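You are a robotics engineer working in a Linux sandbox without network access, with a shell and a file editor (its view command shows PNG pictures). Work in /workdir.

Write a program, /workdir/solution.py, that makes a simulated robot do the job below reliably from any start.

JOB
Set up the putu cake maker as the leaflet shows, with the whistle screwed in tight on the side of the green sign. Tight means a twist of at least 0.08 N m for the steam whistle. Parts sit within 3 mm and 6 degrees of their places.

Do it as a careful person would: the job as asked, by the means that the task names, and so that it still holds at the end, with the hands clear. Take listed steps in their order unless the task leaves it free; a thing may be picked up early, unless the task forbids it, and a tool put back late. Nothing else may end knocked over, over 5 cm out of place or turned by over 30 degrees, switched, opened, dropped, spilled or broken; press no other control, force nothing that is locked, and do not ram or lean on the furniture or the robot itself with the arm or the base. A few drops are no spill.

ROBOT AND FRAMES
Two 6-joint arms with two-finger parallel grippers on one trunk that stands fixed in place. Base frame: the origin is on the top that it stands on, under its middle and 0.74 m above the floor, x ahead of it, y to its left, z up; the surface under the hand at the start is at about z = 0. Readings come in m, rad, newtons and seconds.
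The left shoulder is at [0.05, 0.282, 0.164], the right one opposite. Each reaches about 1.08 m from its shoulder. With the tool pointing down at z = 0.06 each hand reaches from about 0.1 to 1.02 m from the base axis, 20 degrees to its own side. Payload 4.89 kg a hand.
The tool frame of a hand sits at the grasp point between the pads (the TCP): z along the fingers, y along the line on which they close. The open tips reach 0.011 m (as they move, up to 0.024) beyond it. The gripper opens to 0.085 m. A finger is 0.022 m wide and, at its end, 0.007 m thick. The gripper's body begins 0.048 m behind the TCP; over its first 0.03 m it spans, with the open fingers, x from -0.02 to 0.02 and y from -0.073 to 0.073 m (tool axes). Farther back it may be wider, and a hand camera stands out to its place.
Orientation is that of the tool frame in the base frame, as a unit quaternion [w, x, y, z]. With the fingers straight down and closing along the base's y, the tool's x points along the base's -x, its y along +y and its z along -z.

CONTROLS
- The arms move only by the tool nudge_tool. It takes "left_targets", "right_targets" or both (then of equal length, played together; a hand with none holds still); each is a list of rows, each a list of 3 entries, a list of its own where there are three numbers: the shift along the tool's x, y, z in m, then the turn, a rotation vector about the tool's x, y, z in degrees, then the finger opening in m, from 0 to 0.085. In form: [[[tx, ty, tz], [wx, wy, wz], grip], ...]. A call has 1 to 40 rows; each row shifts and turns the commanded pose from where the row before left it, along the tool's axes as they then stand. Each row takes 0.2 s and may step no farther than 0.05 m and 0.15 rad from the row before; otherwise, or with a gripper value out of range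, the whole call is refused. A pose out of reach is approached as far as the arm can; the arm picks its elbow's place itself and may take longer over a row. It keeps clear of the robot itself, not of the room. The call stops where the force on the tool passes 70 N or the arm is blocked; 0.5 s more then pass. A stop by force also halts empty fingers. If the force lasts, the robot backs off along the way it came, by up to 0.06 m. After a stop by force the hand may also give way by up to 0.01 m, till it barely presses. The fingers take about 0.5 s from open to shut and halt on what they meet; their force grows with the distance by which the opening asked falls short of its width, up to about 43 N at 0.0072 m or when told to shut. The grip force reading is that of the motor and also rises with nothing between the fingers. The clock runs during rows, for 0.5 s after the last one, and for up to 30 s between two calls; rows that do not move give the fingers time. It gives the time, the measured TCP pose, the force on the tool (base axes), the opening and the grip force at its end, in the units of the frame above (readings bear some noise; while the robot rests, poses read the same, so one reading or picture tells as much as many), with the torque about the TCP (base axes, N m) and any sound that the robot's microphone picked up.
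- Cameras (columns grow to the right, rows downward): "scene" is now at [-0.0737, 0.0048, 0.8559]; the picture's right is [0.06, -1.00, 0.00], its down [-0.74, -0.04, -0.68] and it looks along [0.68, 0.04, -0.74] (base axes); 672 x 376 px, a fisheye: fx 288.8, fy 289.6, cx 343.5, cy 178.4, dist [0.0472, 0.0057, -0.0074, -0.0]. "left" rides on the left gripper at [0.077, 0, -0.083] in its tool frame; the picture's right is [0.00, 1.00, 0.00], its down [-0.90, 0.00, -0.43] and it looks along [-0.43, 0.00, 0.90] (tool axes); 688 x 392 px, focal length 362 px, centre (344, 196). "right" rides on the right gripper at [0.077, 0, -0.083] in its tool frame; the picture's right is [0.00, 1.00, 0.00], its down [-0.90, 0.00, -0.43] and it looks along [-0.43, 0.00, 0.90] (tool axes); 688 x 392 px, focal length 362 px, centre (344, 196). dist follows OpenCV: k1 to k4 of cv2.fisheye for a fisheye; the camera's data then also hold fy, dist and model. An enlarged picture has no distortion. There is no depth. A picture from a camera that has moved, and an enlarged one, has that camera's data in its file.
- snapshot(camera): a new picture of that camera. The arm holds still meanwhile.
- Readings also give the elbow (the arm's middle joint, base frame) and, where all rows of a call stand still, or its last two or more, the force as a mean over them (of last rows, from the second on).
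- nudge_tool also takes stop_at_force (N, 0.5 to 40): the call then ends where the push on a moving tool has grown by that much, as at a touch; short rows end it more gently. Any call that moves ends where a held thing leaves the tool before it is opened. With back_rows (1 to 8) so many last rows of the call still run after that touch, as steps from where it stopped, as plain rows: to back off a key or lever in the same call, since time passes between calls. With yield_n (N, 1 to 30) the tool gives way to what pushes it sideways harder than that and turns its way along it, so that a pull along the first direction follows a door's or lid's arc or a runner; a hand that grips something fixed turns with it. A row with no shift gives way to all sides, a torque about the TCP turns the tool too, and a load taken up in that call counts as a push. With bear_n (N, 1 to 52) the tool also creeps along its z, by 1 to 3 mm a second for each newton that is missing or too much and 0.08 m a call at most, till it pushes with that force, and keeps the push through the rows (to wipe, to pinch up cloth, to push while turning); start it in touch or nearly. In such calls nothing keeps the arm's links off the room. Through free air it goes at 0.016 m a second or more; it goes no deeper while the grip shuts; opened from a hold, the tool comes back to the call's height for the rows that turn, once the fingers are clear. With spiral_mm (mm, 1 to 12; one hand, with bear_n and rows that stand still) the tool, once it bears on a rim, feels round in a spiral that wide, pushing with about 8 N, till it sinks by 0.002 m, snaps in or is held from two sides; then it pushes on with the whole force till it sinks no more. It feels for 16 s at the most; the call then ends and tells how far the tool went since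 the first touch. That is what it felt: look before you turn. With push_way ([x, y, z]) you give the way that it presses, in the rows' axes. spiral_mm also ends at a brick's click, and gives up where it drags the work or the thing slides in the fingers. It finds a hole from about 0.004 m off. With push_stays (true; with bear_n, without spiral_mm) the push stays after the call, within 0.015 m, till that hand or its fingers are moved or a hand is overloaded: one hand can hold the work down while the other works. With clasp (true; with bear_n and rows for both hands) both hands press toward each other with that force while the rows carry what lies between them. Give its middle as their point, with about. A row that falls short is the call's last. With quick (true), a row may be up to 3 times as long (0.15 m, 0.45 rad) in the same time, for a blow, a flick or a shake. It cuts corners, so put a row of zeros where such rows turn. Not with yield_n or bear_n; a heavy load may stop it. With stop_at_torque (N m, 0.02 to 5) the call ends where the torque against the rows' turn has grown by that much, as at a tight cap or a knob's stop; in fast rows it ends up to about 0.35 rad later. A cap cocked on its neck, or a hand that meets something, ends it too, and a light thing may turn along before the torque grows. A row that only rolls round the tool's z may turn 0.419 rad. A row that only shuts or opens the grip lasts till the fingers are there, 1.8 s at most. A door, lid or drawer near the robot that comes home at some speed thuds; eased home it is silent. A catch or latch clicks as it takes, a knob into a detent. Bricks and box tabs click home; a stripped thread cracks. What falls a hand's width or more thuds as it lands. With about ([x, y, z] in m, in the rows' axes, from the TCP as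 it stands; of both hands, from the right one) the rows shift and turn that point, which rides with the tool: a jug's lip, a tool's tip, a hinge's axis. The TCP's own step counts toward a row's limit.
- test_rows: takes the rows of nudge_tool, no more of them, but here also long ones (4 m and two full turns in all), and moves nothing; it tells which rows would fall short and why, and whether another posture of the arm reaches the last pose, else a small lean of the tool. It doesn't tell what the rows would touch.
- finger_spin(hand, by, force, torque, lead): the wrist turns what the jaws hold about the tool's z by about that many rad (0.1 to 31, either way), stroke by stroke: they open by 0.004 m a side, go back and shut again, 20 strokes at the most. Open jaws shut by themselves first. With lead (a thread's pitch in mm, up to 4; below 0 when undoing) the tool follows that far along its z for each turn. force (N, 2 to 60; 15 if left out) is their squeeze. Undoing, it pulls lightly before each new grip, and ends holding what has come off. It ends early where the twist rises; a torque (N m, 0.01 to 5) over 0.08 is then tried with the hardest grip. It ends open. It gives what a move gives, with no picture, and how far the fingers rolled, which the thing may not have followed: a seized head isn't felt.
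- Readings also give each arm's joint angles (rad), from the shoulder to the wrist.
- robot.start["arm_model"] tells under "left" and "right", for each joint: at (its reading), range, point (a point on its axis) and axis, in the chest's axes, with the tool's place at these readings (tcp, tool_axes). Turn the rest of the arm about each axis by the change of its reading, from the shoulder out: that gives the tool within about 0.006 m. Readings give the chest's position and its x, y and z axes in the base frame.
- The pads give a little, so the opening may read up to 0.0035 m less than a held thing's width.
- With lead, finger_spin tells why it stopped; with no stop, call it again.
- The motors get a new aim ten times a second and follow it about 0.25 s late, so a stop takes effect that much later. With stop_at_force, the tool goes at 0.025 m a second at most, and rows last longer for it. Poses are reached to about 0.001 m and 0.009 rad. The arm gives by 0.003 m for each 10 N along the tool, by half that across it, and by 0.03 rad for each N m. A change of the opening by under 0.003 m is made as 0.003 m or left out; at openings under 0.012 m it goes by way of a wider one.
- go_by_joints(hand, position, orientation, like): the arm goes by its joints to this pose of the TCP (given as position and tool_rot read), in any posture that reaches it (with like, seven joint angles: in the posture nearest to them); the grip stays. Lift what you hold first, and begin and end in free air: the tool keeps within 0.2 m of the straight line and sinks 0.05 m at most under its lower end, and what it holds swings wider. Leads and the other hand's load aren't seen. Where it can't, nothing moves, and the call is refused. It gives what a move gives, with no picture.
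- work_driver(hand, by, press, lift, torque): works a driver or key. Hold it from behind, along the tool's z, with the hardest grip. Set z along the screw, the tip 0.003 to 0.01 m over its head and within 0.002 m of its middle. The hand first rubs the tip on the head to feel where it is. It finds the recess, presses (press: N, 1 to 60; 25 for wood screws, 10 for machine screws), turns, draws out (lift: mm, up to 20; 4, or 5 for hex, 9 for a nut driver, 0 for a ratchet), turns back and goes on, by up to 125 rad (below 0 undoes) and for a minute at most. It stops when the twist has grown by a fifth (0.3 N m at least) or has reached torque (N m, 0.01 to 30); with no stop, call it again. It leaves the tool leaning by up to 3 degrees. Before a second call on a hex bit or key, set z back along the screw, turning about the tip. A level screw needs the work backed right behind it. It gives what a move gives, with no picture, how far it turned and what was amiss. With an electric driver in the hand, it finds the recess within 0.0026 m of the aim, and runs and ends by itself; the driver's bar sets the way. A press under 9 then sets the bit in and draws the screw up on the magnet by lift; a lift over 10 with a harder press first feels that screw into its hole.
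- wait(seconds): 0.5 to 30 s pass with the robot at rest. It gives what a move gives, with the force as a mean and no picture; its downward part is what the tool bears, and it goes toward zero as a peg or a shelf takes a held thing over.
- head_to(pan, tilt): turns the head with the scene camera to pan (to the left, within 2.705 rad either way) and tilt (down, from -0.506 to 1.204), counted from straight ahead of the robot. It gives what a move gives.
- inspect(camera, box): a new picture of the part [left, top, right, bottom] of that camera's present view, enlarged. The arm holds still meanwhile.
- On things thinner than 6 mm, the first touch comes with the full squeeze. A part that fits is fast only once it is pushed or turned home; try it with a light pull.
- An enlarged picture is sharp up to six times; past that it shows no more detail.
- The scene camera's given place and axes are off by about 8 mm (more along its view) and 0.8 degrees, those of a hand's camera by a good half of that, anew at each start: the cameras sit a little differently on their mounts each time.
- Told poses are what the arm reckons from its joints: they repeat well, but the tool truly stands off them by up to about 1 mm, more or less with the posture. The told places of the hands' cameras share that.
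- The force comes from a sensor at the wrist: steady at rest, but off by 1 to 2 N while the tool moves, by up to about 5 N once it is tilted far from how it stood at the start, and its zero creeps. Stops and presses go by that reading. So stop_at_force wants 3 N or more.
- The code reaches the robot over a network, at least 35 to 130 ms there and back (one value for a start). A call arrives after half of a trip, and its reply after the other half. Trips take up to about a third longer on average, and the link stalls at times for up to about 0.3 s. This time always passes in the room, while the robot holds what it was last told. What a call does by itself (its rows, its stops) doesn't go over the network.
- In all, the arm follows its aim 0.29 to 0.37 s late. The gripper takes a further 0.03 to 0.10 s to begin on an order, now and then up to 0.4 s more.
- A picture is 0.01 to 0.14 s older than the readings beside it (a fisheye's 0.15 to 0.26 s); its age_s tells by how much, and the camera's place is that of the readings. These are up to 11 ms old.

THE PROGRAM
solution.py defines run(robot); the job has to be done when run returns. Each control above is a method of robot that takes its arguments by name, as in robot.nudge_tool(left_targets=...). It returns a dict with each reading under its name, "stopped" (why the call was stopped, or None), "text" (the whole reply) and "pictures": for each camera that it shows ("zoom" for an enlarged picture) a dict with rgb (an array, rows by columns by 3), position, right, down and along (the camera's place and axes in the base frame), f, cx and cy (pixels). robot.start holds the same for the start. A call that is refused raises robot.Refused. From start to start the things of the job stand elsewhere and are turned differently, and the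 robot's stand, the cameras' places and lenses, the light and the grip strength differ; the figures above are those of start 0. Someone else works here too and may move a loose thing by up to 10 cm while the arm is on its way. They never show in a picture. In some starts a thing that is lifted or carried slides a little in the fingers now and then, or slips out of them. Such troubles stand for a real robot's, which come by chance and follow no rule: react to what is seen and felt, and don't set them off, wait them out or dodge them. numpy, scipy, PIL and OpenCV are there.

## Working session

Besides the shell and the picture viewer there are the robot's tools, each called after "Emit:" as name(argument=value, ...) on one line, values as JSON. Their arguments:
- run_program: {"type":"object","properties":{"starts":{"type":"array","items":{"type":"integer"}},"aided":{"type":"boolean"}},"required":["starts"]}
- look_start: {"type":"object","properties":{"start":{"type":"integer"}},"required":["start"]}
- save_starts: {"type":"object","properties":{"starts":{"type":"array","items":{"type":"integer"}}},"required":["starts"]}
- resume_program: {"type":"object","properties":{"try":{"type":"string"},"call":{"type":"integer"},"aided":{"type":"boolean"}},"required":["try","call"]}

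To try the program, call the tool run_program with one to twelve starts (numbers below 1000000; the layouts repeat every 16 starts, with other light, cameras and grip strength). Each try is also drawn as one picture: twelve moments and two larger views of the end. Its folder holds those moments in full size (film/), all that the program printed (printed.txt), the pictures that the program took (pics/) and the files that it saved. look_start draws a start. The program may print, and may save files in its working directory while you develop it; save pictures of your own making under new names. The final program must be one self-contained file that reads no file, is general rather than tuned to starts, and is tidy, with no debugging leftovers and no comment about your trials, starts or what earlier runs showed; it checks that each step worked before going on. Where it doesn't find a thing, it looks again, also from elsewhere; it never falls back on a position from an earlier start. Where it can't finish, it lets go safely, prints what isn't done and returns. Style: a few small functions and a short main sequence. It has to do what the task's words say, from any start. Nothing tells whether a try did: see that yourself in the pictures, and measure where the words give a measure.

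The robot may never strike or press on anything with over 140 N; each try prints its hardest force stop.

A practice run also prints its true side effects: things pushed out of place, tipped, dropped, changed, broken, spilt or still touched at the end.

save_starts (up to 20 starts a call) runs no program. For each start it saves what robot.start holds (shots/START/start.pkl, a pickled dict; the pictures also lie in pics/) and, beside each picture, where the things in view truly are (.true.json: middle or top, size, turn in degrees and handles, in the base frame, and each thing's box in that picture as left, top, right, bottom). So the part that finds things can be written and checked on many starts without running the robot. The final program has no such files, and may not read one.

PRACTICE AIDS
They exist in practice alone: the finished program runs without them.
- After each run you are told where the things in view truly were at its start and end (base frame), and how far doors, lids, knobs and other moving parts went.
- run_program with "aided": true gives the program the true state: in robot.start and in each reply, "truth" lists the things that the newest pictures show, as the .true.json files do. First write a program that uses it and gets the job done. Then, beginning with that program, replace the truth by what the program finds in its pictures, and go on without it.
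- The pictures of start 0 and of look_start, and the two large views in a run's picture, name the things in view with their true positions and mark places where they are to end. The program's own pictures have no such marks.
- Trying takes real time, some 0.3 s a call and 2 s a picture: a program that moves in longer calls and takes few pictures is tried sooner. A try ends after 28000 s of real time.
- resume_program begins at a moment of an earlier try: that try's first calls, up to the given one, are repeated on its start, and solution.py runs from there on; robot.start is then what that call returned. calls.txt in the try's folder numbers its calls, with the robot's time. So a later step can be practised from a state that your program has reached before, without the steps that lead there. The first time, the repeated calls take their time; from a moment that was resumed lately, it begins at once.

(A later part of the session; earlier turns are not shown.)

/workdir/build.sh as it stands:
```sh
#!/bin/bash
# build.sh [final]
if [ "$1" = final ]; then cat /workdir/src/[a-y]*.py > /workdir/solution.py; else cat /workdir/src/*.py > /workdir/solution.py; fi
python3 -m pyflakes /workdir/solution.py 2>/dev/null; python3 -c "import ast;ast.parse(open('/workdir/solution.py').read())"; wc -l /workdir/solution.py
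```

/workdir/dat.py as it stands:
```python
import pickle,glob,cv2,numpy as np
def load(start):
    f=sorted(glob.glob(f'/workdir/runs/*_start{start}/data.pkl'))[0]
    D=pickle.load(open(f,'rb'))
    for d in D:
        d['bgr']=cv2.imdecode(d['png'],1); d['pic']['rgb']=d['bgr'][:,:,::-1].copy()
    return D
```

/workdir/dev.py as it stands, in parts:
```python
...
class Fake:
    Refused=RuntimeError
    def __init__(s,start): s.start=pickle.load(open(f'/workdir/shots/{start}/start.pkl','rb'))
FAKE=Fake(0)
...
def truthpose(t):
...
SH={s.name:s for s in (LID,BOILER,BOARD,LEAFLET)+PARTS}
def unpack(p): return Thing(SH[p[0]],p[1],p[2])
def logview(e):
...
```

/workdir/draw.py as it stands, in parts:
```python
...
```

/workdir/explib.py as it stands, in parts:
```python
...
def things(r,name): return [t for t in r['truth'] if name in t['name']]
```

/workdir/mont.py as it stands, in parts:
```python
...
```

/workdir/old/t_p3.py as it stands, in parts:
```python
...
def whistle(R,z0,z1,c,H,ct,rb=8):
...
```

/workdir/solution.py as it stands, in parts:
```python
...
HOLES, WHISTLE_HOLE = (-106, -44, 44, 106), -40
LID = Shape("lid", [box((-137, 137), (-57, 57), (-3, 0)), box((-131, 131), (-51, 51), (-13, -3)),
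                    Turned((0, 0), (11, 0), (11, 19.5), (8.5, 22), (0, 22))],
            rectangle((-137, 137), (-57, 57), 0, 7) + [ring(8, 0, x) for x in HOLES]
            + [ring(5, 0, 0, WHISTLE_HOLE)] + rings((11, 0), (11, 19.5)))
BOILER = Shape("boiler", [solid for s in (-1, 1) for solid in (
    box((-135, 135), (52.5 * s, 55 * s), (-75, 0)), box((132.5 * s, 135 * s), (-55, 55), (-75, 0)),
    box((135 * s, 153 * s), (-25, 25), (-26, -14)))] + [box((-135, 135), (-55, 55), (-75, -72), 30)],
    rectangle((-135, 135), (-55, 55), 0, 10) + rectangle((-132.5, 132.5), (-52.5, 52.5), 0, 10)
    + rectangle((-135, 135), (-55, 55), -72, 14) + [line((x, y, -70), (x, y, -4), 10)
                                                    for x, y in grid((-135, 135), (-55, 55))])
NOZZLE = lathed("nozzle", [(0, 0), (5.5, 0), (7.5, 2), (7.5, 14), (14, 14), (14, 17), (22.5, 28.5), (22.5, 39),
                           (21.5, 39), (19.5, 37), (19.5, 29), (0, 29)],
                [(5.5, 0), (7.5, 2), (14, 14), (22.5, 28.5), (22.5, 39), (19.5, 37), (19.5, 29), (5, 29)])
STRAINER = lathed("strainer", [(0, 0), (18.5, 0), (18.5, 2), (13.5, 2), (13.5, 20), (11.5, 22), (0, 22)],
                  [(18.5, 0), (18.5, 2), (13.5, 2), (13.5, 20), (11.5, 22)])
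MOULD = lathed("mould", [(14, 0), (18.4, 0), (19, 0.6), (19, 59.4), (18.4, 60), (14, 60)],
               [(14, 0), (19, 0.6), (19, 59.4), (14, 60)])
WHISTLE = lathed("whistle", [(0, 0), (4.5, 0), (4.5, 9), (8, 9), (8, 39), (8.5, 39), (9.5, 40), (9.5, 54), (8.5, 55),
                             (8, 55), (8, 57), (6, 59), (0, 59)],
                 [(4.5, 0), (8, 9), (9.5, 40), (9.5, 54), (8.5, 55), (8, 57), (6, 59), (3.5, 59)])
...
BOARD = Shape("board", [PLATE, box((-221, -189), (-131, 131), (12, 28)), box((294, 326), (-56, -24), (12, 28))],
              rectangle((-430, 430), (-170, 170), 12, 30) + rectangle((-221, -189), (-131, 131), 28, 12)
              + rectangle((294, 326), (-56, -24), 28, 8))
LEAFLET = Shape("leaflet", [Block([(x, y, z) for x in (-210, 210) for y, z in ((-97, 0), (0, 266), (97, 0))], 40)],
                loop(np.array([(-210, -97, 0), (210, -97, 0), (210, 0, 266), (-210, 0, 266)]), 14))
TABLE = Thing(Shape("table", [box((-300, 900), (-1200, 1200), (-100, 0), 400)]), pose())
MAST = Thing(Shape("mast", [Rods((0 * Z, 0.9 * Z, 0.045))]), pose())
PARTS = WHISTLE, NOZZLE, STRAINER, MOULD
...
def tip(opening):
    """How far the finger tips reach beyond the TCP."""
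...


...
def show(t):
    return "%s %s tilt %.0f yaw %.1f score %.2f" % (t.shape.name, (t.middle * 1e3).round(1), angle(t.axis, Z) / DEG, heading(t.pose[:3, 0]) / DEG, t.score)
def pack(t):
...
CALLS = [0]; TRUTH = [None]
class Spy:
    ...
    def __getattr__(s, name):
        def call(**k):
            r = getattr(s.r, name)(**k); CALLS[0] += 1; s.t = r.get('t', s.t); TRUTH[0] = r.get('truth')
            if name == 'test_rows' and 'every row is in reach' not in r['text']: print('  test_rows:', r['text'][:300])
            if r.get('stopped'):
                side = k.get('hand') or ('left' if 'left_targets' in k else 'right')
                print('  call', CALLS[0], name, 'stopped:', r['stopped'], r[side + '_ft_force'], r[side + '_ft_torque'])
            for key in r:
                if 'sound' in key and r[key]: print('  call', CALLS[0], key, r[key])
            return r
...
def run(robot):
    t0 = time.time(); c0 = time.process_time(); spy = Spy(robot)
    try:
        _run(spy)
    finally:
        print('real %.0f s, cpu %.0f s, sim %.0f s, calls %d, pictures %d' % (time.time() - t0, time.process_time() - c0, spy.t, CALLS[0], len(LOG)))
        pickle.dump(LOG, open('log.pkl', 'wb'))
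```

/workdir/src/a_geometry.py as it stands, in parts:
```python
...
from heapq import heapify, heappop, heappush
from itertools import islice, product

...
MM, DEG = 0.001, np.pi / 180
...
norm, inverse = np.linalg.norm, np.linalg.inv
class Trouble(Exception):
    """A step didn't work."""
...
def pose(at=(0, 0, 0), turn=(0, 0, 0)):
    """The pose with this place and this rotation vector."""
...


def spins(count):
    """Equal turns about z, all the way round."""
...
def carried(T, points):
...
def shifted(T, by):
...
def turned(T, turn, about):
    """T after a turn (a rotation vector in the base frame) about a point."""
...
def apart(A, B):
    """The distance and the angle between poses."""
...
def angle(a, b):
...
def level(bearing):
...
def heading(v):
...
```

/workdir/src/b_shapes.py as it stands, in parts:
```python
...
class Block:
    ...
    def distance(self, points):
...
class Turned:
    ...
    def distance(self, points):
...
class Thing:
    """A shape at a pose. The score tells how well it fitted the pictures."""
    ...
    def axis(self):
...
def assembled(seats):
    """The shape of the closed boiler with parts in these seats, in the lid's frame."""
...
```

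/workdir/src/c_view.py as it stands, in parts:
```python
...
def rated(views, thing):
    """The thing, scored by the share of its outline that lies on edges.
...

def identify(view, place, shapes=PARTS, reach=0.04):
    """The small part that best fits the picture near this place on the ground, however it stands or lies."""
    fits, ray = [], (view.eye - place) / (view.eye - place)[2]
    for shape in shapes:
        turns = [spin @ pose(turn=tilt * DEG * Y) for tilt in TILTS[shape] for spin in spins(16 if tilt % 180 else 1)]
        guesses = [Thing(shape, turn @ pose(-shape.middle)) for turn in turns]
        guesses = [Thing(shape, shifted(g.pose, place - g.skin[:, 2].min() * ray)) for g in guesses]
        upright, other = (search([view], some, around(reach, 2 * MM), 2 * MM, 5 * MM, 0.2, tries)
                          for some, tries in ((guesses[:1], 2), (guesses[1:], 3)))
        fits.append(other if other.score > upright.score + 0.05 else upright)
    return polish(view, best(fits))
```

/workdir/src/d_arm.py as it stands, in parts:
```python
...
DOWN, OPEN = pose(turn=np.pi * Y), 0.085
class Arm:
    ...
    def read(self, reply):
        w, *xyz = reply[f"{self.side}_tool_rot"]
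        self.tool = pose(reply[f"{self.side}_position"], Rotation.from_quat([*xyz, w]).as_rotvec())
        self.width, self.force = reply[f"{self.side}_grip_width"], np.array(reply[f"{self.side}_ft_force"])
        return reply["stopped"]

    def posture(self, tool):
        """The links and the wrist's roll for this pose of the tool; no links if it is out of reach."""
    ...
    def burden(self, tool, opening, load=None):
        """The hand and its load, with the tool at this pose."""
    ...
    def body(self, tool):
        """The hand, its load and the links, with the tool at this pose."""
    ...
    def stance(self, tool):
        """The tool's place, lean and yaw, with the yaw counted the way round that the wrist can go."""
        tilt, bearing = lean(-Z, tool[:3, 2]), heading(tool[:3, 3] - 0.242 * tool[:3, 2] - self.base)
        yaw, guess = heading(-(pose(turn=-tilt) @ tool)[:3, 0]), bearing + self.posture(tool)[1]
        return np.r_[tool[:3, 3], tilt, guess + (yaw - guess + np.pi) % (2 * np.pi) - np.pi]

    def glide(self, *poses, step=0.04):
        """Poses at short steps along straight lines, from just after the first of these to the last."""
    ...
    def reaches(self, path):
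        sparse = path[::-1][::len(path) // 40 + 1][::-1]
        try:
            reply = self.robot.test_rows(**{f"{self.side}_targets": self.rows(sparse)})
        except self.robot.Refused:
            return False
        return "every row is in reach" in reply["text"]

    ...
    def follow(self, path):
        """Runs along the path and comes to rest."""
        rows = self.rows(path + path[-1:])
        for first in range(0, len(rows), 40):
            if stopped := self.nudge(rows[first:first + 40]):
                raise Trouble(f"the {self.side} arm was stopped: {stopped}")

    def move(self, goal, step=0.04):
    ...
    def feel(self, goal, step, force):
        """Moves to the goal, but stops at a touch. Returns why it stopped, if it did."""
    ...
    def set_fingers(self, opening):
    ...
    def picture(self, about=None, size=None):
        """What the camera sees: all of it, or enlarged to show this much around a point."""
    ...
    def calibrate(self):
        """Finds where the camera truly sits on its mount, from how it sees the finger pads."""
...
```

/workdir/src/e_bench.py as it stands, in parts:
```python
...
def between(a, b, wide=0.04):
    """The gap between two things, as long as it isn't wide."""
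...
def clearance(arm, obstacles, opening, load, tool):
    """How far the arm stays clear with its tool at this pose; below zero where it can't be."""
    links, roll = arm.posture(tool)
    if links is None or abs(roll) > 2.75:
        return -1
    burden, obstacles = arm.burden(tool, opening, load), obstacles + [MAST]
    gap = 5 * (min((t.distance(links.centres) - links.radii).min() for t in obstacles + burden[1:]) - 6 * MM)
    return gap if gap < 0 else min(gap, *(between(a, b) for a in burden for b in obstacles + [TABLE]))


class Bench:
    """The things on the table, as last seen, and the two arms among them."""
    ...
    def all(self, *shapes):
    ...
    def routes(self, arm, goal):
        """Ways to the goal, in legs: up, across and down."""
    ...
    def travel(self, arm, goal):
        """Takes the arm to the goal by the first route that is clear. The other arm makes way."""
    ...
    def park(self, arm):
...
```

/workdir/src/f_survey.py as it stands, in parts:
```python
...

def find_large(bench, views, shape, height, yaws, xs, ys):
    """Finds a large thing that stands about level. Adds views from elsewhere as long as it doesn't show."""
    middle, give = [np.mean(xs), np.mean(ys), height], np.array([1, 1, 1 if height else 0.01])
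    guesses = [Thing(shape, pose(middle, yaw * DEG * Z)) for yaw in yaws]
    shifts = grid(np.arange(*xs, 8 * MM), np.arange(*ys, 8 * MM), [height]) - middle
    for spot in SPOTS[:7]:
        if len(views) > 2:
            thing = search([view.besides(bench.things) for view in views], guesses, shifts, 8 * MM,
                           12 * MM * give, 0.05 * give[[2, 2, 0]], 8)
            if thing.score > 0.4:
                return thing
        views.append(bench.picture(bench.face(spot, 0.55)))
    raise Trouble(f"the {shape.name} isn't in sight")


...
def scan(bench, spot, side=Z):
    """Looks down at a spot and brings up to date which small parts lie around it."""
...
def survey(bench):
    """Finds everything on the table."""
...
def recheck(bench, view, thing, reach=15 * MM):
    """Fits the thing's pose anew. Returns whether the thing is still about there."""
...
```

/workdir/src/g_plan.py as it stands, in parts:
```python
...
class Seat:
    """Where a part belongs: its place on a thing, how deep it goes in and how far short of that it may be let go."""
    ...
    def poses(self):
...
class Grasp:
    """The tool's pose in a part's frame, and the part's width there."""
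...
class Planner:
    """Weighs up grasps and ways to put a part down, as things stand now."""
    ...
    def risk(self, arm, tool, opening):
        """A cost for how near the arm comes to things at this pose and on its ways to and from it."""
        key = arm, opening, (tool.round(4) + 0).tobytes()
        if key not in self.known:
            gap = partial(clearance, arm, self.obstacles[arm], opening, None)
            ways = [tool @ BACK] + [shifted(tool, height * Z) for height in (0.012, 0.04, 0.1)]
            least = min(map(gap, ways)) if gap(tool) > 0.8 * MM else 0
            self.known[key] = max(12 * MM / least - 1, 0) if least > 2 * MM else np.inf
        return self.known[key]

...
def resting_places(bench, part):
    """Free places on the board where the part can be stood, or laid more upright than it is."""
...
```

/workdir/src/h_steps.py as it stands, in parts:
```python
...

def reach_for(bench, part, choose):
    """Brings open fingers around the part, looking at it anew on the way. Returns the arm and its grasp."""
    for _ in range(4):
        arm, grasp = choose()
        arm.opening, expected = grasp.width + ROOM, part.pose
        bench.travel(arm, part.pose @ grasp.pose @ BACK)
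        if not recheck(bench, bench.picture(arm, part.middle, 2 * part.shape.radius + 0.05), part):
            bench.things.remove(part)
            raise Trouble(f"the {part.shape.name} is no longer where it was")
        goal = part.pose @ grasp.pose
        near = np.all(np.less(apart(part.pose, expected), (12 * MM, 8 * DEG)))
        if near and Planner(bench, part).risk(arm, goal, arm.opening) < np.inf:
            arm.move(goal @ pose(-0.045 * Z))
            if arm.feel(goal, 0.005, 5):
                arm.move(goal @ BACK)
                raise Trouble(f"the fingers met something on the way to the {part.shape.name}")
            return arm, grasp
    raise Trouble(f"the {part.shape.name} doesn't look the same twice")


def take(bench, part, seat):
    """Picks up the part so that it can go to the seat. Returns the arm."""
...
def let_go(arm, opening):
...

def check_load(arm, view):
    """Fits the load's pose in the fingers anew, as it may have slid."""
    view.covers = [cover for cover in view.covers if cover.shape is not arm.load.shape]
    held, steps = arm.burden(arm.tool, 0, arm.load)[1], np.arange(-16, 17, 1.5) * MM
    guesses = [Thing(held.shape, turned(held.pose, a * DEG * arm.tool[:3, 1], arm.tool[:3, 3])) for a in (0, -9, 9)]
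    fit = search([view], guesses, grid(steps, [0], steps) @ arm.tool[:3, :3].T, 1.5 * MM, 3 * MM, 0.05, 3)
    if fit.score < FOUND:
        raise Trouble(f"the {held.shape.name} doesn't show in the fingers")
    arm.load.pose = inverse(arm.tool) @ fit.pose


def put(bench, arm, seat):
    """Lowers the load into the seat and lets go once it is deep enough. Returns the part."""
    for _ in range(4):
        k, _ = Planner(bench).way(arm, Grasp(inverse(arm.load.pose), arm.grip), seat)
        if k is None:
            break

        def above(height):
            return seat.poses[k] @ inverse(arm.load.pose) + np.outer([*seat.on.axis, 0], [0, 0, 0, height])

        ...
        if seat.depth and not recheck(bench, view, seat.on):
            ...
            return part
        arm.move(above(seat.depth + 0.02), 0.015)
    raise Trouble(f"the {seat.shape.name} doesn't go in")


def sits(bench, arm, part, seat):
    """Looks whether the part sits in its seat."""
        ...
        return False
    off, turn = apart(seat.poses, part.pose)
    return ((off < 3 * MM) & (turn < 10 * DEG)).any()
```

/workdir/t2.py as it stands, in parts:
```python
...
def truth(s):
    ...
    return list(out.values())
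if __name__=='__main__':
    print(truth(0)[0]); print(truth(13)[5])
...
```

View /workdir/v/layouts.png

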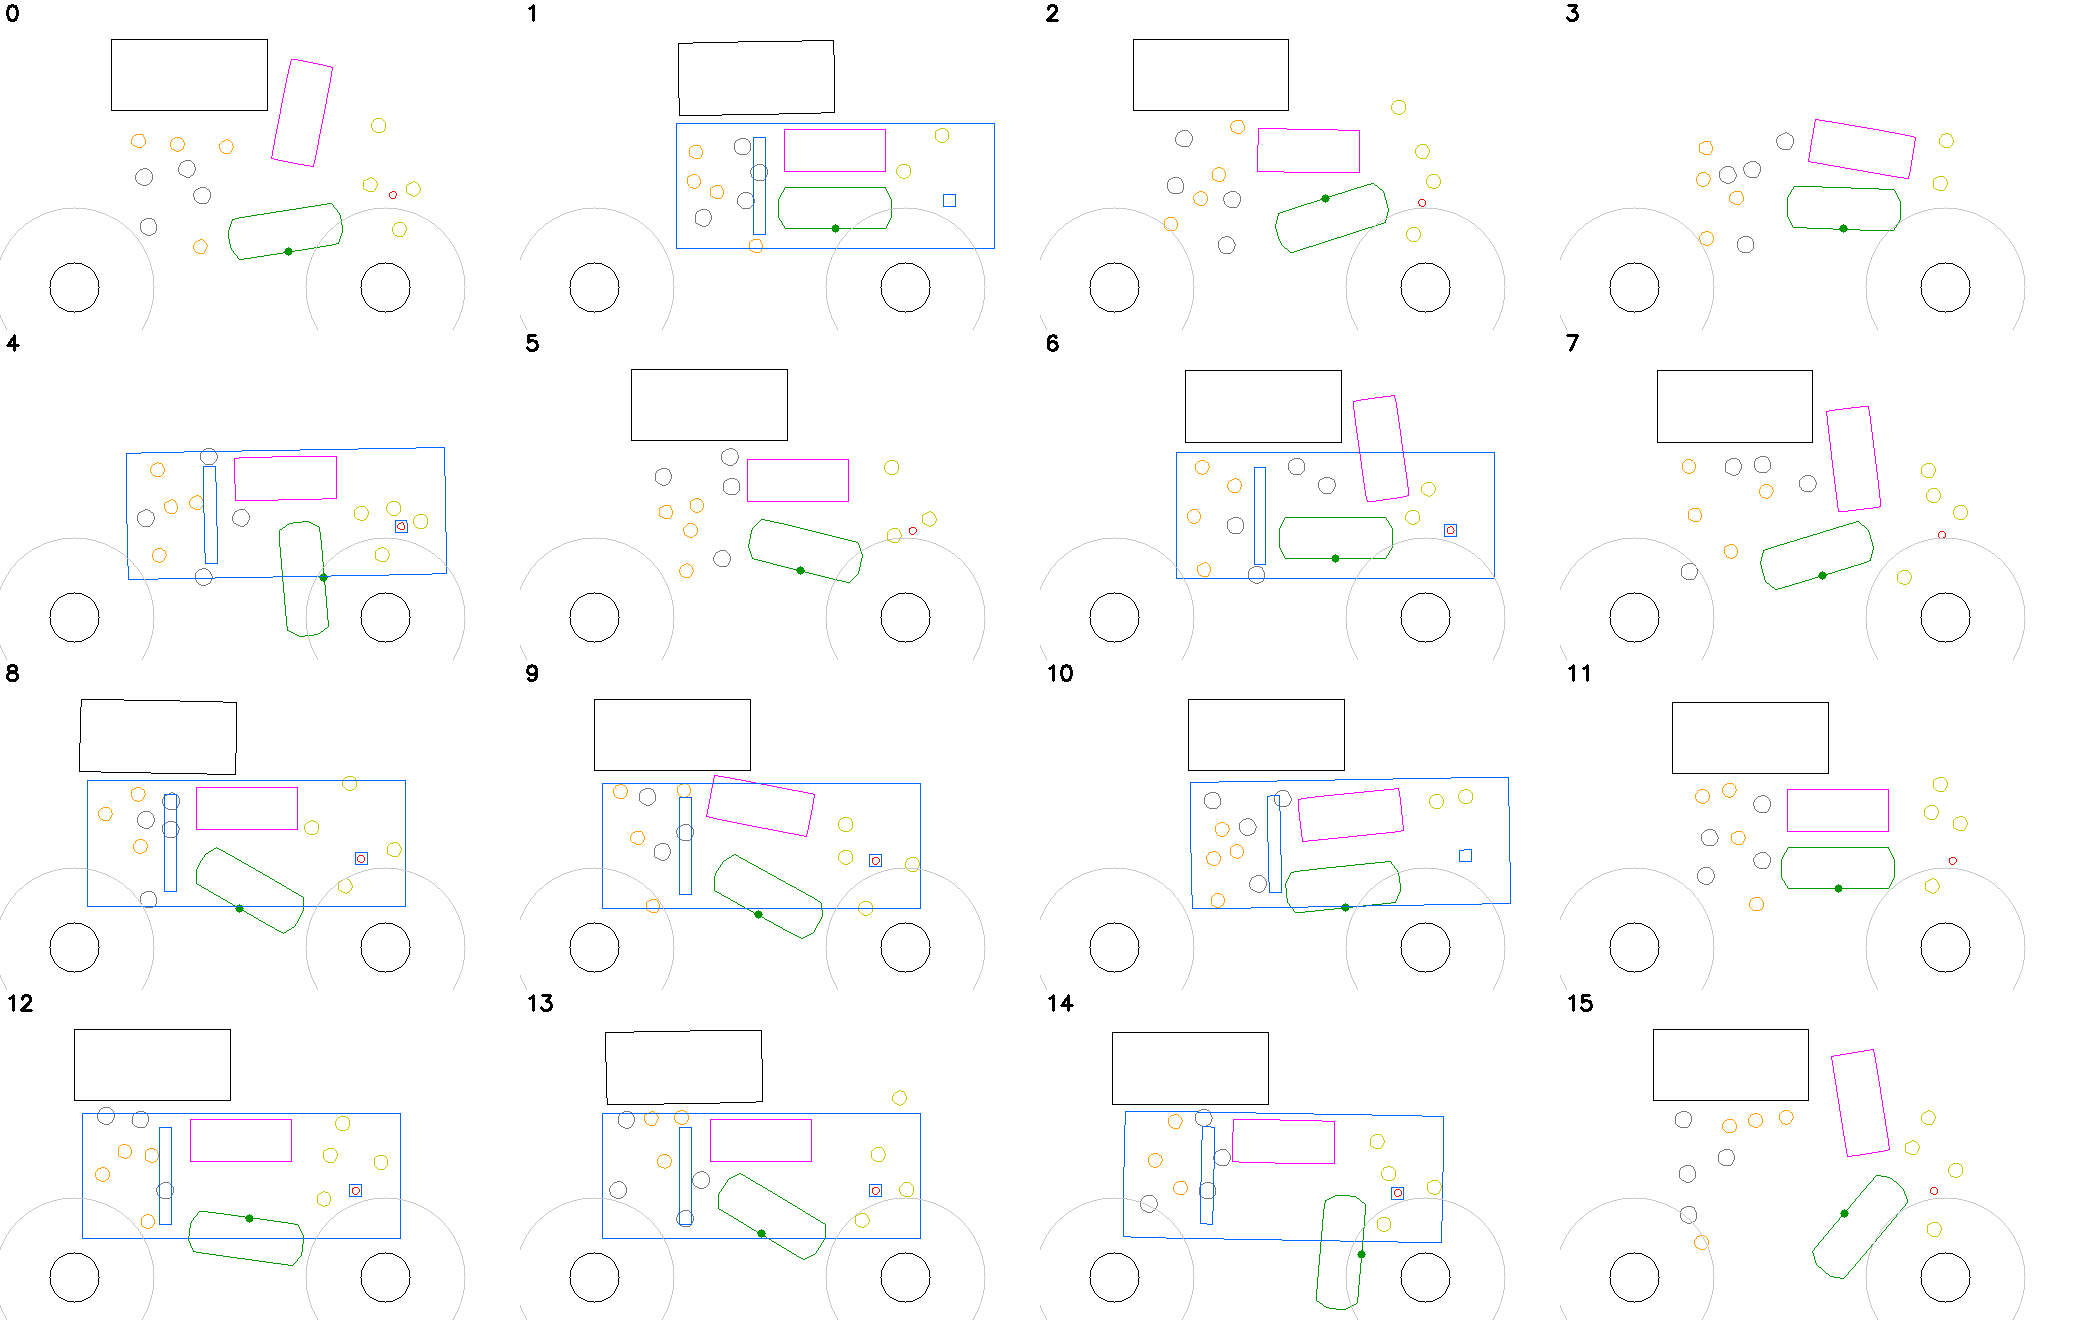

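```bash
cd /workdir && cat > src/i_job.py <<'E'


# ---------------------------------------------------------------- the job

def seats_on(maker, shoulder):
    """The seats on the lid, in the leaflet's order. Each row is filled toward the shoulder."""
    holes = sorted(np.outer(HOLES, X) * MM, key=lambda hole: -norm(carried(maker.pose, hole) - shoulder))
    either_end = np.concatenate([spins(24), spins(24) @ pose(60 * MM * Z, np.pi * X)])
    rows = (NOZZLE, -14, 14, 6, spins(24)), (STRAINER, 15, 10, 6.5, spins(24)), (MOULD, 17, 20, 5, either_end)
    return [Seat(WHISTLE, np.array([0, WHISTLE_HOLE, -9]) * MM, 9 * MM, 6 * MM, maker, spins(24))] + [
        Seat(shape, hole + z * MM * Z, depth * MM, short * MM, maker, turns)
        for shape, z, depth, short, turns in rows for hole in holes]


def candidates(bench, seat):
    """The loose parts for this seat, with those on the maker first. Looks for more if there are none."""
    for spot in SPOTS:
        if parts := bench.all(seat.shape):
            return sorted(parts, key=lambda part: (bench.maker.distance(part.middle) > 0.04, part.axis[2] < 0.9,
                                                   norm(part.middle - seat.poses[0][:3, 3])))
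        with suppress(Trouble):
            scan(bench, spot)
    raise Trouble(f"no {seat.shape.name} is in sight")


def fetch(bench, seat):
    """Picks up a part for the seat, or else to put it where it is easier to take. Returns the arm."""
    parts = candidates(bench, seat)
    for part, target in chain(product(parts, [seat]), ((p, rest) for p in parts for rest in resting_places(bench, p))):
        if Planner(bench, part).grasp(part, target):
            return take(bench, part, target)
    raise Trouble(f"there is no way to grip a {seat.shape.name}")


def set_down(bench, arm):
    """Puts the load on a free place of the board."""
    for rest in resting_places(bench, arm.burden(arm.tool, 0, arm.load)[1]):
        if Planner(bench).way(arm, Grasp(inverse(arm.load.pose), arm.grip), rest)[0] is not None:
            return put(bench, arm, rest)
    raise Trouble(f"there is no place for the {arm.load.shape.name}")


def recover(bench):
    """Frees the arm that was at work and looks where things are now."""
    arm = max(bench.arms, key=lambda arm: apart(arm.tool, arm.home)[0])
    spot = carried(arm.tool, 0.05 * Z) * [1, 1, 0]
    arm.move(shifted(arm.tool, 0.04 * Z), 0.015)
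    if arm.load and arm.width < arm.grip - 5 * MM:
        arm.load = None
    arm.set_fingers(0 if arm.load else OPEN)
    scan(bench, spot)


def fill(bench, seat):
    """Brings a part to the seat and sees that it sits there. Returns the part."""
    for _ in range(8):
        try:
            arm = next((arm for arm in bench.arms if arm.load), None) or fetch(bench, seat)
            if part := put(bench, arm, seat):
                if sits(bench, arm, part, seat):
                    return part
                raise Trouble(f"the {seat.shape.name} doesn't sit")
            set_down(bench, arm)
        except Trouble as trouble:
            print(f"Trying again: {trouble}.")
            with suppress(Trouble):
                recover(bench)
    raise Trouble(f"the {seat.shape.name} didn't get to its place")


def screw_in(bench, whistle, seat):
    """Grips the whistle along its hole and turns it till it is tight."""
    grip = pose(((whistle.pose - seat.poses[0])[:3, 3] @ seat.on.axis + 33 * MM + tip(19 * MM)) * Z) @ DOWN
    planner, grasp = Planner(bench, whistle), Grasp(grip, 19 * MM)
    arm = min(bench.arms, key=lambda arm: planner.way(arm, grasp, seat)[1] - apart(arm.tool, arm.home)[0])
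    k, arm.opening = planner.way(arm, grasp, seat)[0], grasp.width + ROOM
    if k is None:
        raise Trouble("there is no way to turn the whistle")
    bench.travel(arm, seat.poses[k] @ grip @ BACK)
    if not recheck(bench, bench.picture(arm, seat.poses[k][:3, 3], 0.16), seat.on):
        raise Trouble("the maker is no longer where it was")
    arm.move(seat.poses[k] @ grip @ pose(-0.025 * Z))
    arm.feel(seat.poses[k] @ grip, 0.005, 5)
    for _ in range(6):
        reply = arm.robot.finger_spin(hand=arm.side, by=2 * np.pi, force=20, torque=0.13, lead=1.5)
        arm.read(reply)
        if "torque asked for" in reply["text"]:
            break
    let_go(arm, grasp.width + ROOM)
    whistle.pose = seat.poses[k]
    return sits(bench, arm, whistle, seat)


def set_up(bench):
    maker = bench.maker
    lid = fill(bench, Seat(LID, 3 * MM * Z, 10 * MM, 4 * MM, maker, spins(1)))
    bench.things.remove(lid)
    maker.shape, maker.pose = assembled([]), lid.pose
    for seat in seats_on(maker, bench.arms[1].base):
        part = fill(bench, seat)
        if seat.shape is WHISTLE:
            print("screwed", screw_in(bench, part, seat))
        bench.things.remove(part)
        bench.filled.append(seat)
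        maker.shape = assembled(bench.filled)
E
cat > src/y_run.py <<'E'


def run(robot):
    bench = Bench(robot)
    try:
        for arm in bench.arms:
            arm.move(shifted(arm.tool, (arm.home[2, 3] - 0.08 - arm.tool[2, 3]) * Z))
        for arm in bench.arms:
            bench.park(arm)
            arm.calibrate()
        survey(bench)
        set_up(bench)
    except Trouble as trouble:
        print(f"Not done: {trouble}.")
    for arm in bench.arms:
        with suppress(Trouble):
            bench.park(arm)
E
python3 - <<'E'
import re
p='/workdir/src/a_geometry.py'; s=open(p).read()
s=s.replace("from itertools import islice, product","from itertools import chain, islice, product"); open(p,'w').write(s)
p='/workdir/src/h_steps.py'; s=open(p).read()
s=s.replace('''    """Lowers the load into the seat and lets go once it is deep enough. Returns the part."""''','''    """Lowers the load into the seat and lets go once it is deep enough. Returns the part, if it went in."""''')
s=s.replace('''        arm.move(above(seat.depth + 0.02), 0.015)
    raise Trouble(f"the {seat.shape.name} doesn't go in")
''','''        arm.move(above(seat.depth + 0.02), 0.015)
    return None
''')
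s=s.replace('''    off, turn = apart(seat.poses, part.pose)
    return ((off < 3 * MM) & (turn < 10 * DEG)).any()''','''    off, turn = apart(seat.poses, part.pose)
    slack = 2 if seat.shape is WHISTLE else 1
    return ((off < 3 * MM * slack) & (turn < 10 * DEG * slack)).any()''')
open(p,'w').write(s)
E
cat > kin.py <<'E'
# kinematics-only dry run of the planner on true layouts:  kin.py layout...
import sys
from t2 import *
import dev
G=dev.__dict__
class Kin:
    Refused=RuntimeError
    def __init__(s,start):
        s.start=pickle.load(open(f'/workdir/shots/{start}/start.pkl','rb')); s.r=dict(s.start); s.t=0; s.bench=None; s.calls=0
    def test_rows(s,**k): return {'text':'every row is in reach'}
    def finger_spin(s,**k): return dict(s.r,text='torque asked for',stopped=None)
    def nudge_tool(s,**k):
        s.calls+=1
        for side in ('left','right'):
            rows=k.get(side+'_targets')
            if not rows: continue
            w,*xyz=s.r[side+'_tool_rot']; T=pose(s.r[side+'_position'],Rotation.from_quat([*xyz,w]).as_rotvec())
            for a,b,g in rows:
                assert norm(a)<=0.05 and norm(b)*DEG<=0.15,(a,b)
                T=T@pose(a,np.array(b)*DEG); s.t+=0.2
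            x,y,z,w=Rotation.from_matrix(T[:3,:3]).as_quat()
            s.r[side+'_position']=T[:3,3]; s.r[side+'_tool_rot']=[w,x,y,z]; s.r[side+'_grip_width']=g if g>0 else s.gw
            s.t+=0.5
        return dict(s.r,stopped=None)
def world(s):
    rng=np.random.default_rng(s); out=[]
    for t in truth(s):
        th=truthpose(t)
        if th is None: continue
        if t['tilt']>2:
            if th.shape in PARTS: th.pose=turned(th.pose,level(rng.uniform(0,7))*t['tilt']*DEG,th.middle)
            else:
                c=[turned(th.pose,sg*th.pose[:3,1]*t['tilt']*DEG,th.middle) for sg in (1,-1)]
                th.pose=min(c,key=lambda P:P[0,2]*(-1 if th.shape is LID else 1))
        out.append(th)
    if not any(t.shape is BOARD for t in out): out.append(Thing(BOARD,pose((0.35,-0.128,0),-np.pi/2*Z)))
    if not any(t.shape is LEAFLET for t in out): out.append(Thing(LEAFLET,pose((0.635,0.11,0),-np.pi/2*Z)))
    for sh,n in ((WHISTLE,1),(MOULD,4)):
        for i in range(n-sum(t.shape is sh for t in out)): out.append(Thing(sh,pose((0.31,-0.44,0.019) if sh is WHISTLE else (0.3+.08*i,-0.52,0.012))))
    return out
def dry(s):
    r=Kin(s); b=Bench(r)
    for arm in b.arms:
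        arm.move(shifted(arm.tool,(arm.home[2,3]-0.08-arm.tool[2,3])*Z))
    for arm in b.arms: b.park(arm)
    b.things=world(s); b.maker,=b.all(BOILER)
    G['recheck']=lambda *a,**k: True; G['check_load']=lambda *a: None; G['scan']=lambda *a: None; b.picture=lambda *a: None
    def rf(bench,part,choose):
        arm,g=_rf(bench,part,choose); r.gw=g.width
        out.append('%s%s(%d/%d)'%(part.shape.name[0],arm.side[0].upper(),angle(part.axis,Z)/DEG,angle(arm.tool[:3,2],-Z)/DEG)); return arm,g
    def lg(arm,o): out.append('>%d'%(angle(arm.tool[:3,2],-Z)/DEG)); _lg(arm,o)
    def pt(bench,arm,seat):
        if not seat.depth: out.append('REST')
        return _pt(bench,arm,seat)
    G['reach_for']=rf; G['let_go']=lg; G['put']=pt; out=[]; t0=time.time(); G['print']=lambda *a: out.append('\n   ['+' '.join(map(str,a))+']') if 'screwed' not in a else None
    G['sits']=lambda *a: True
    try:
        set_up(b)
        for arm in b.arms: b.park(arm)
    except Trouble as e: out.append('\n   FAILED: %s'%e)
    print(s,' '.join(out).replace(' >','>'),'cpu %.0f sim %.0f'%(time.time()-t0,r.t),flush=True)
    return b
_rf,_lg,_pt=reach_for,let_go,put
if __name__=='__main__':
    for s in map(int,sys.argv[1:]): dry(s)
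E
OMP_NUM_THREADS=1 timeout 550 python3 kin.py 0 11
```

```text
0 lR(4/4)>0 wR(0/14)>14>0 nL(0/0)>0 nL(0/0)>0 nR(0/0)>0 nL(0/0)>0 sL(0/0)>0 sL(0/0)>0 sL(0/0)>0 sL(39/9) 
   [Trying again: the left arm has no clear way.] 
   [Trying again: the left arm has no clear way.] 
   [Trying again: the left arm has no clear way.] 
   [Trying again: the left arm has no clear way.] 
   [Trying again: the left arm has no clear way.] 
   [Trying again: the left arm has no clear way.] 
   [Trying again: the left arm has no clear way.] 
   [Trying again: the left arm has no clear way.] 
   FAILED: the strainer didn't get to its place cpu 72 sim 247
11 lR(0/0)>0 wR(0/14)>14>0 
   [Trying again: the left arm has no clear way.] 
   [Trying again: the left arm has no clear way.] 
   [Trying again: the left arm has no clear way.] 
   [Trying again: the left arm has no clear way.] 
   [Trying again: the left arm has no clear way.] 
   [Trying again: the left arm has no clear way.] 
   [Trying again: the left arm has no clear way.] 
   [Trying again: the left arm has no clear way.] 
   FAILED: the nozzle didn't get to its place cpu 10 sim 76
```

```bash
cd /workdir && cat >> kin.py <<'E'
E
python3 - <<'E'
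p='/workdir/kin.py'; s=open(p).read()
s=s.replace("_rf,_lg,_pt=reach_for","""def why(b,arm,goal):
    other=b.other(arm); obs=b.things+other.body(other.tool); op=max(arm.width,arm.opening)
    def worst(T):
        links,roll=arm.posture(T)
        if links is None or abs(roll)>2.75: return 'reach/roll %.2f'%roll
        bur=arm.burden(T,op,arm.load)
        c=[((t.distance(links.centres)-links.radii).min()*5-.03,'link%d-'%(t.distance(links.centres)-links.radii).argmin()+t.shape.name) for t in obs+[MAST]+bur[1:]]+[(between(a,o),a.shape.name+'-'+o.shape.name) for a in bur for o in obs+[MAST,TABLE]]
        g,n=min(c); return '%s %.1f'%(n,g*1e3)
    gap=partial(clearance,arm,obs,op,arm.load)
    s='\\n  from %s %s to %s %s'%(arm.stance(arm.tool).round(2),worst(arm.tool),arm.stance(goal).round(2),worst(goal))
    for route in list(b.routes(arm,goal))[1:10:2]:
        s+='\\n    '+' | '.join(worst(min(arm.glide(*leg),key=gap)) for leg in route)
    return s
_tr=Bench.travel; WHY=[0]
def tr(b,arm,goal):
    try: _tr(b,arm,goal)
    except Trouble as e:
        if WHY[0]<1 and 'clear way' in str(e) and arm.side in str(e): WHY[0]+=1; print(why(b,arm,goal))
        raise
Bench.travel=tr
_rf,_lg,_pt=reach_for""")
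s=s.replace("    r=Kin(s); b=Bench(r)","    r=Kin(s); b=Bench(r); WHY[0]=0")
s=s.replace("G['print']=lambda *a: out.append('\\n   ['+' '.join(map(str,a))+']') if 'screwed' not in a else None","G['print']=lambda *a: out.append('['+a[0][14:]+']') if 'screwed' not in a and out[-1][1:-1]!=a[0][14:] else None")
open(p,'w').write(s)
E
(OMP_NUM_THREADS=1 timeout 550 python3 kin.py 0 > k0.txt & OMP_NUM_THREADS=1 timeout 550 python3 kin.py 11 >k1.txt; wait; cat k0.txt k1.txt)
```

```text
  from [ 0.17  0.08  0.09 -0.04 -0.15  0.   -0.26] hand-maker 31.2 to [ 0.23 -0.24  0.18 -0.52  0.05  0.   -4.82] hand-maker 33.3
    hand-arm 40.0 | reach/roll 2.75 | hand-maker 33.3
    hand-arm 40.0 | reach/roll 2.75 | hand-maker 33.3
    hand-arm 40.0 | reach/roll 2.76 | hand-maker 33.3
    hand-arm 40.0 | reach/roll 2.76 | hand-maker 33.3
    hand-arm 40.0 | reach/roll 2.76 | hand-maker 33.3
0 lR(4/4)>0 wR(0/14)>14>0 nL(0/0)>0 nL(0/0)>0 nR(0/0)>0 nL(0/0)>0 sL(0/0)>0 sL(0/0)>0 sL(0/0)>0 sL(39/9) [the left arm has no clear way.] 
   FAILED: the strainer didn't get to its place cpu 68 sim 247

  from [ 0.36  0.29  0.58  0.    0.26 -0.    0.  ] hand-arm 40.0 to [ 0.3   0.07  0.14  0.    0.    0.   -5.24] hand-maker 39.2
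    hand-arm 40.0 | reach/roll 2.78 | hand-maker 39.2
    hand-arm 40.0 | reach/roll 2.78 | hand-maker 39.2
    hand-arm 40.0 | reach/roll 2.76 | hand-maker 39.2
    hand-arm 40.0 | reach/roll 2.76 | hand-maker 39.2
    hand-arm 40.0 | reach/roll 2.76 | hand-maker 39.2
11 lR(0/0)>0 wR(0/14)>14>0 [the left arm has no clear way.] 
   FAILED: the nozzle didn't get to its place cpu 12 sim 76
```

```bash
cd /workdir && python3 - <<'E'
import pickle
s=pickle.load(open('shots/0/start.pkl','rb'))
for side in ('left','right'):
    m=s['arm_model'][side]; print(side,{k:m[k] for k in ('at','range','point')})
E
```

```text
left {'at': [0.0733, -0.09495, 0.0, 1.67168, 1.57708, 1.57149, 0.0754], 'range': [[-2.96706, 2.96706], [-1.65806, 1.95477], [0.0, 0.0], [0.03491, 2.86234], [-1.15192, 4.76475], [-2.96706, 2.96706], [-3.05433, 3.05433]], 'point': [[0.06, 0.42, 0.0], [0.0499, 0.2824, 0.0], [0.0499, 0.2824, 0.0], [0.0193, 0.416, 0.4231], [0.4102, 0.3873, 0.4208], [0.4009, 0.2606, 0.4208], [0.5007, 0.2533, 0.3209]]}
right {'at': [0.21223, 0.05829, 0.0, 1.67866, 1.73695, 1.5701, 0.21066], 'range': [[-2.96706, 2.96706], [-1.65806, 1.95477], [0.0, 0.0], [0.03491, 2.86234], [-1.15192, 4.76475], [-2.96706, 2.96706], [-3.05433, 3.05433]], 'point': [[0.06, -0.42, 0.0], [0.0309, -0.2851, 0.0], [0.0309, -0.2851, 0.0], [0.0827, -0.4079, 0.4243], [0.4606, -0.3265, 0.3595], [0.4339, -0.2024, 0.3595], [0.5317, -0.1812, 0.2595]]}
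```

```bash
cd /workdir && python3 - <<'E'
p='/workdir/src/d_arm.py'; s=open(p).read()
s=s.replace("bearing + self.posture(tool)[1]","bearing - self.posture(tool)[1]"); open(p,'w').write(s)
p='/workdir/src/e_bench.py'; s=open(p).read()
s=s.replace("abs(roll) > 2.75","abs(roll) > 2.95"); open(p,'w').write(s)
p='/workdir/src/g_plan.py'; s=open(p).read()
s=s.replace("if gap(tool) > 0.8 * MM else 0","if abs(arm.posture(tool)[1]) < 2.6 and gap(tool) > 0.8 * MM else 0"); open(p,'w').write(s)
p='/workdir/kin.py'; s=open(p).read()
s=s.replace("abs(roll)>2.75","abs(roll)>2.95"); open(p,'w').write(s)
E
(OMP_NUM_THREADS=1 timeout 550 python3 kin.py 0 1 2 > k0.txt & OMP_NUM_THREADS=1 timeout 550 python3 -m cProfile -o prof kin.py 11 >k1.txt; wait; cat k0.txt k1.txt; python3 -c "
import pstats; pstats.Stats('prof').sort_stats('cumtime').print_stats(22)" | cut -c1-150 | tail -28)
```

```text
0 lR(4/4)>0 wR(0/14)>14>0 nL(0/0)>0 nL(0/0)>0 nR(0/0)>0 nL(0/0)>0 sL(0/0)>0 sL(0/0)>0 sL(0/0)>0 sL(39/9)>30 mR(0/0)>0 mR(0/29)>29 mR(0/0)>0 mR(0/0)>0 cpu 41 sim 345
1 lR(0/0)>0 wR(0/14)>14>0 nR(0/0)>0 nR(0/0)>0 nR(0/0)>0 nR(60/31)>29 sR(0/0)>0 sR(0/0)>0 sR(0/0)>0 sR(0/0)>0 mR(0/0)>0 mR(0/14)>14 mR(0/0)>0 mR(0/0)>0 cpu 53 sim 310
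2 lR(0/0)>0 wR(0/14)>14>0 nL(0/0)>0 nR(0/0)>0 nL(0/0)>0 nL(0/0)>0 sL(0/0)>0 sL(0/0)>0 sL(0/0)>0 sR(0/0)>0 mR(0/29)>29 mR(0/0)>0 mR(0/0)>0 mR(89/60)>30 cpu 32 sim 344
11 lR(0/0)>0 wR(0/14)>14>0 nL(0/0)>0 nL(0/0)>0 nL(0/0)>0 nR(0/0)>0 sL(0/0)>0 sL(0/0)>0 sL(0/0)>0 sL(0/0)>0 mR(0/29)>29 mR(0/0)>0 mR(0/0)>0 mR(0/0)>0 cpu 31 sim 331
   Ordered by: cumulative time
   List reduced from 2327 to 22 due to restriction <22>

   ncalls  tottime  percall  cumtime  percall filename:lineno(function)
    395/1    0.005    0.000   31.418   31.418 {built-in method builtins.exec}
        1    0.000    0.000   31.418   31.418 kin.py:1(<module>)
        1    0.000    0.000   30.894   30.894 kin.py:41(dry)
        1    0.001    0.001   30.743   30.743 /workdir/src/i_job.py:94(set_up)
       14    0.000    0.000   30.567    2.183 /workdir/src/i_job.py:54(fill)
     6266    0.081    0.000   27.538    0.004 /workdir/src/e_bench.py:15(clearance)
       14    0.003    0.000   25.609    1.829 /workdir/src/i_job.py:26(fetch)
     4909    0.084    0.000   25.105    0.005 /workdir/src/g_plan.py:59(risk)
  1218/90    0.045    0.000   24.372    0.271 /workdir/src/a_geometry.py:97(by_cost)
       28    0.041    0.001   23.354    0.834 /workdir/src/g_plan.py:75(grasp)
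     2964    0.018    0.000   22.654    0.008 /workdir/src/g_plan.py:83(surcharge)
   111168    0.446    0.000   19.988    0.000 /workdir/src/b_shapes.py:177(distance)
84601/39653    0.082    0.000   19.095    0.000 {built-in method builtins.min}
    64880    1.212    0.000   17.689    0.000 /workdir/src/e_bench.py:5(between)
    69056    0.052    0.000   17.459    0.000 /workdir/src/e_bench.py:22(<genexpr>)
       14    0.000    0.000   13.273    0.948 /workdir/src/h_steps.py:25(take)
       14    0.000    0.000   13.237    0.946 kin.py:48(rf)
       14    0.001    0.000   13.236    0.945 /workdir/src/h_steps.py:5(reach_for)
       14    0.003    0.000   11.083    0.792 /workdir/src/h_steps.py:27(choose)
   843348    8.384    0.000    8.384    0.000 {method 'reduce' of 'numpy.ufunc' objects}
    17747    2.976    0.000    8.070    0.000 /workdir/src/b_shapes.py:117(distance)
```

```bash
cd /workdir && cat > src/z_debug.py <<'E'


# ================================================================ development only
import pickle, time, builtins, traceback
LOG = []; CALLS = [0]; TRUTH = [None]; SPY = [None]; TXT = []; EVENTS = []
def note(*a):
    TXT.append('c%d t%.0f p%d ' % (CALLS[0], SPY[0].t if SPY[0] else 0, len(LOG) - 1) + ' '.join(str(x) for x in a))
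def print(*a):
    note('##', *a); EVENTS.append('c%d p%d ' % (CALLS[0], len(LOG) - 1) + ' '.join(map(str, a)).replace('Trying again: ', ''))
def show(t):
    return "%s %s tilt %.0f yaw %.1f score %.2f" % (t.shape.name, (t.middle * 1e3).round(1), angle(t.axis, Z) / DEG, heading(t.pose[:3, 0]) / DEG, t.score)
def vs_truth(t):
    c = [u for u in TRUTH[0] or [] if t.shape.name.replace('maker', 'lid') in u['name'] and 'leaflet' not in u['name']]
    if not c: return ''
    m = carried(t.pose, LID.middle) if t.shape.name == 'maker' else t.middle
    u = min(c, key=lambda u: norm(m - u['centre']))
    return 'err %s (true tilt %d)' % (((m - u['centre']) * 1e3).round(1), u['tilt'])
def pack(t):
    return (t.shape.name, t.pose, t.score) + (([(s.shape.name, s.place) for s in BENCH[0].filled],) if t.shape.name == 'maker' else ())
BENCH = [None]
_picture = Bench.picture
def picture(self, arm, about=None, size=None):
    BENCH[0] = self
    v = _picture(self, arm, about, size)
    o = self.other(arm)
    LOG.append(dict(png=cv2.imencode('.png', v.rgb[:, :, ::-1])[1], camera=v.camera, f=v.f, centre=v.centre, side=arm.side, tool=arm.tool, width=arm.width,
                    load=pack(arm.load) if arm.load else None, other=(o.tool, o.width), about=about, size=size, things=[pack(t) for t in self.things], fits=[], call=CALLS[0], truth=TRUTH[0]))
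    return v
Bench.picture = picture
def wrap(name, after=None, before=None):
    f = globals()[name]
    def g(*a, **k):
        s = before(*a, **k) if before else None
        try:
            r = f(*a, **k)
        except Trouble as e:
            note(name, 'raised', e); raise
        if after: after(r, s, *a, **k)
        return r
    globals()[name] = g
def fitted(t):
    if LOG: LOG[-1]['fits'].append(pack(t))
wrap('identify', lambda r, s, view, place, *a: (fitted(r), note('identify', (place * 1e3).round(), '->', show(r), vs_truth(r))))
wrap('find_large', lambda r, s, *a: (fitted(r), note('large', show(r), vs_truth(r))))
wrap('recheck', lambda r, s, bench, view, thing, *a: (fitted(thing), note('recheck', r, show(thing), 'moved', ((thing.pose - s)[:3, 3] * 1e3).round(1), '%.1f deg' % (apart(thing.pose, s)[1] / DEG), vs_truth(thing))), lambda bench, view, thing, *a: thing.pose)
def after_load(r, s, arm, view):
    t = arm.burden(arm.tool, 0, arm.load)[1]; t.score = rated([view], t).score; fitted(t)
    note('load', show(t), 'slid', ((carried(arm.load.pose, t.shape.middle) - carried(s, t.shape.middle)) * 1e3).round(1), '%.1f deg' % (angle(arm.load.axis, s[:3, 2]) / DEG), vs_truth(t))
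wrap('check_load', after_load, lambda arm, view: arm.load.pose.copy())
wrap('reach_for', lambda r, s, bench, part, choose: note('reached', r[0].side, 'lean %.0f' % (angle(r[0].tool[:3, 2], -Z) / DEG), 'grasp', (r[1].pose[:3, 3] * 1e3).round(1), 'slant %.0f' % (angle(r[1].pose[:3, 2], -Z) / DEG), 'w', r[1].width))
wrap('take', lambda r, s, *a: note('took', r.load.shape.name, 'grip %.1f -> %.1f' % (r.grip * 1e3, r.width * 1e3)))
wrap('put', lambda r, s, bench, arm, seat: note('put', seat.shape.name, 'REST' if not seat.depth else '', (seat.place * 1e3).round(), None if r is None else ((r.pose - seat.poses[0])[:3, 3] * 1e3).round(1)))
wrap('sits', lambda r, s, bench, arm, part, seat: note('sits', r, ((part.middle - carried(seat.poses[0], part.shape.middle)) * 1e3).round(1), '%.1f deg' % (angle(part.axis, seat.on.axis) / DEG)))
wrap('scan', lambda r, s, bench, spot, *a: note('scanned', (spot * 1e3).round(), ''.join(sorted(t.shape.name[0] for t in bench.all(*PARTS)))))
wrap('survey', lambda r, s, bench: [note('   ', show(t)) for t in bench.things])
wrap('fill', before=lambda bench, seat: note('======== fill', seat.shape.name))
class Spy:
    def __init__(s, robot): s.r = robot; s.start = robot.start; s.Refused = robot.Refused; s.t = 0; SPY[0] = s
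    def __getattr__(s, name):
        def call(**k):
            r = getattr(s.r, name)(**k); CALLS[0] += 1; s.t = r.get('t', s.t); TRUTH[0] = r.get('truth')
            if name == 'test_rows' and 'every row is in reach' not in r['text']: note('  test_rows:', r['text'][:300])
            side = k.get('hand') or ('left' if 'left_targets' in k else 'right')
            if r.get('stopped'): note('  ', name, 'stopped:', r['stopped'], r[side + '_ft_force'], r[side + '_ft_torque'])
            if name == 'finger_spin': note('  spin', r['text'][:200].replace('\n', ' '), r[side + '_position'], r[side + '_grip_width'])
            for key in r:
                if 'sound' in key and r[key]: print(key, r[key])
            return r
        return call
_run = run
def run(robot):
    t0 = time.time(); c0 = time.process_time(); spy = Spy(robot)
    try:
        _run(spy)
    except Exception:
        builtins.print(traceback.format_exc()[-700:])
    finally:
        builtins.print('; '.join(EVENTS)[:900])
        builtins.print('real %.0f s, cpu %.0f s, sim %.0f s, calls %d, pictures %d' % (time.time() - t0, time.process_time() - c0, spy.t, CALLS[0], len(LOG)))
        pickle.dump(LOG, open('log.pkl', 'wb')); open('log.txt', 'w').write('\n'.join(TXT) + '\n')
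E
python3 - <<'E'
p='/workdir/dev.py'; s=open(p).read()
s=s.replace("def unpack(p): return Thing(SH[p[0]],p[1],p[2])","def unpack(p): return Thing(assembled([Seat(SH[n],pl,0,0,None,None) for n,pl in p[3]]) if p[0]=='maker' else SH[p[0]],p[1],p[2])")
open(p,'w').write(s)
E
./build.sh; (OMP_NUM_THREADS=1 nohup python3 kin.py 3 4 5 6 7 8 9 > k0.txt 2>&1 & OMP_NUM_THREADS=1 nohup python3 kin.py 10 12 13 15 14 >k1.txt 2>&1 &) ; sleep 1
```

```text
1351 /workdir/solution.py
```

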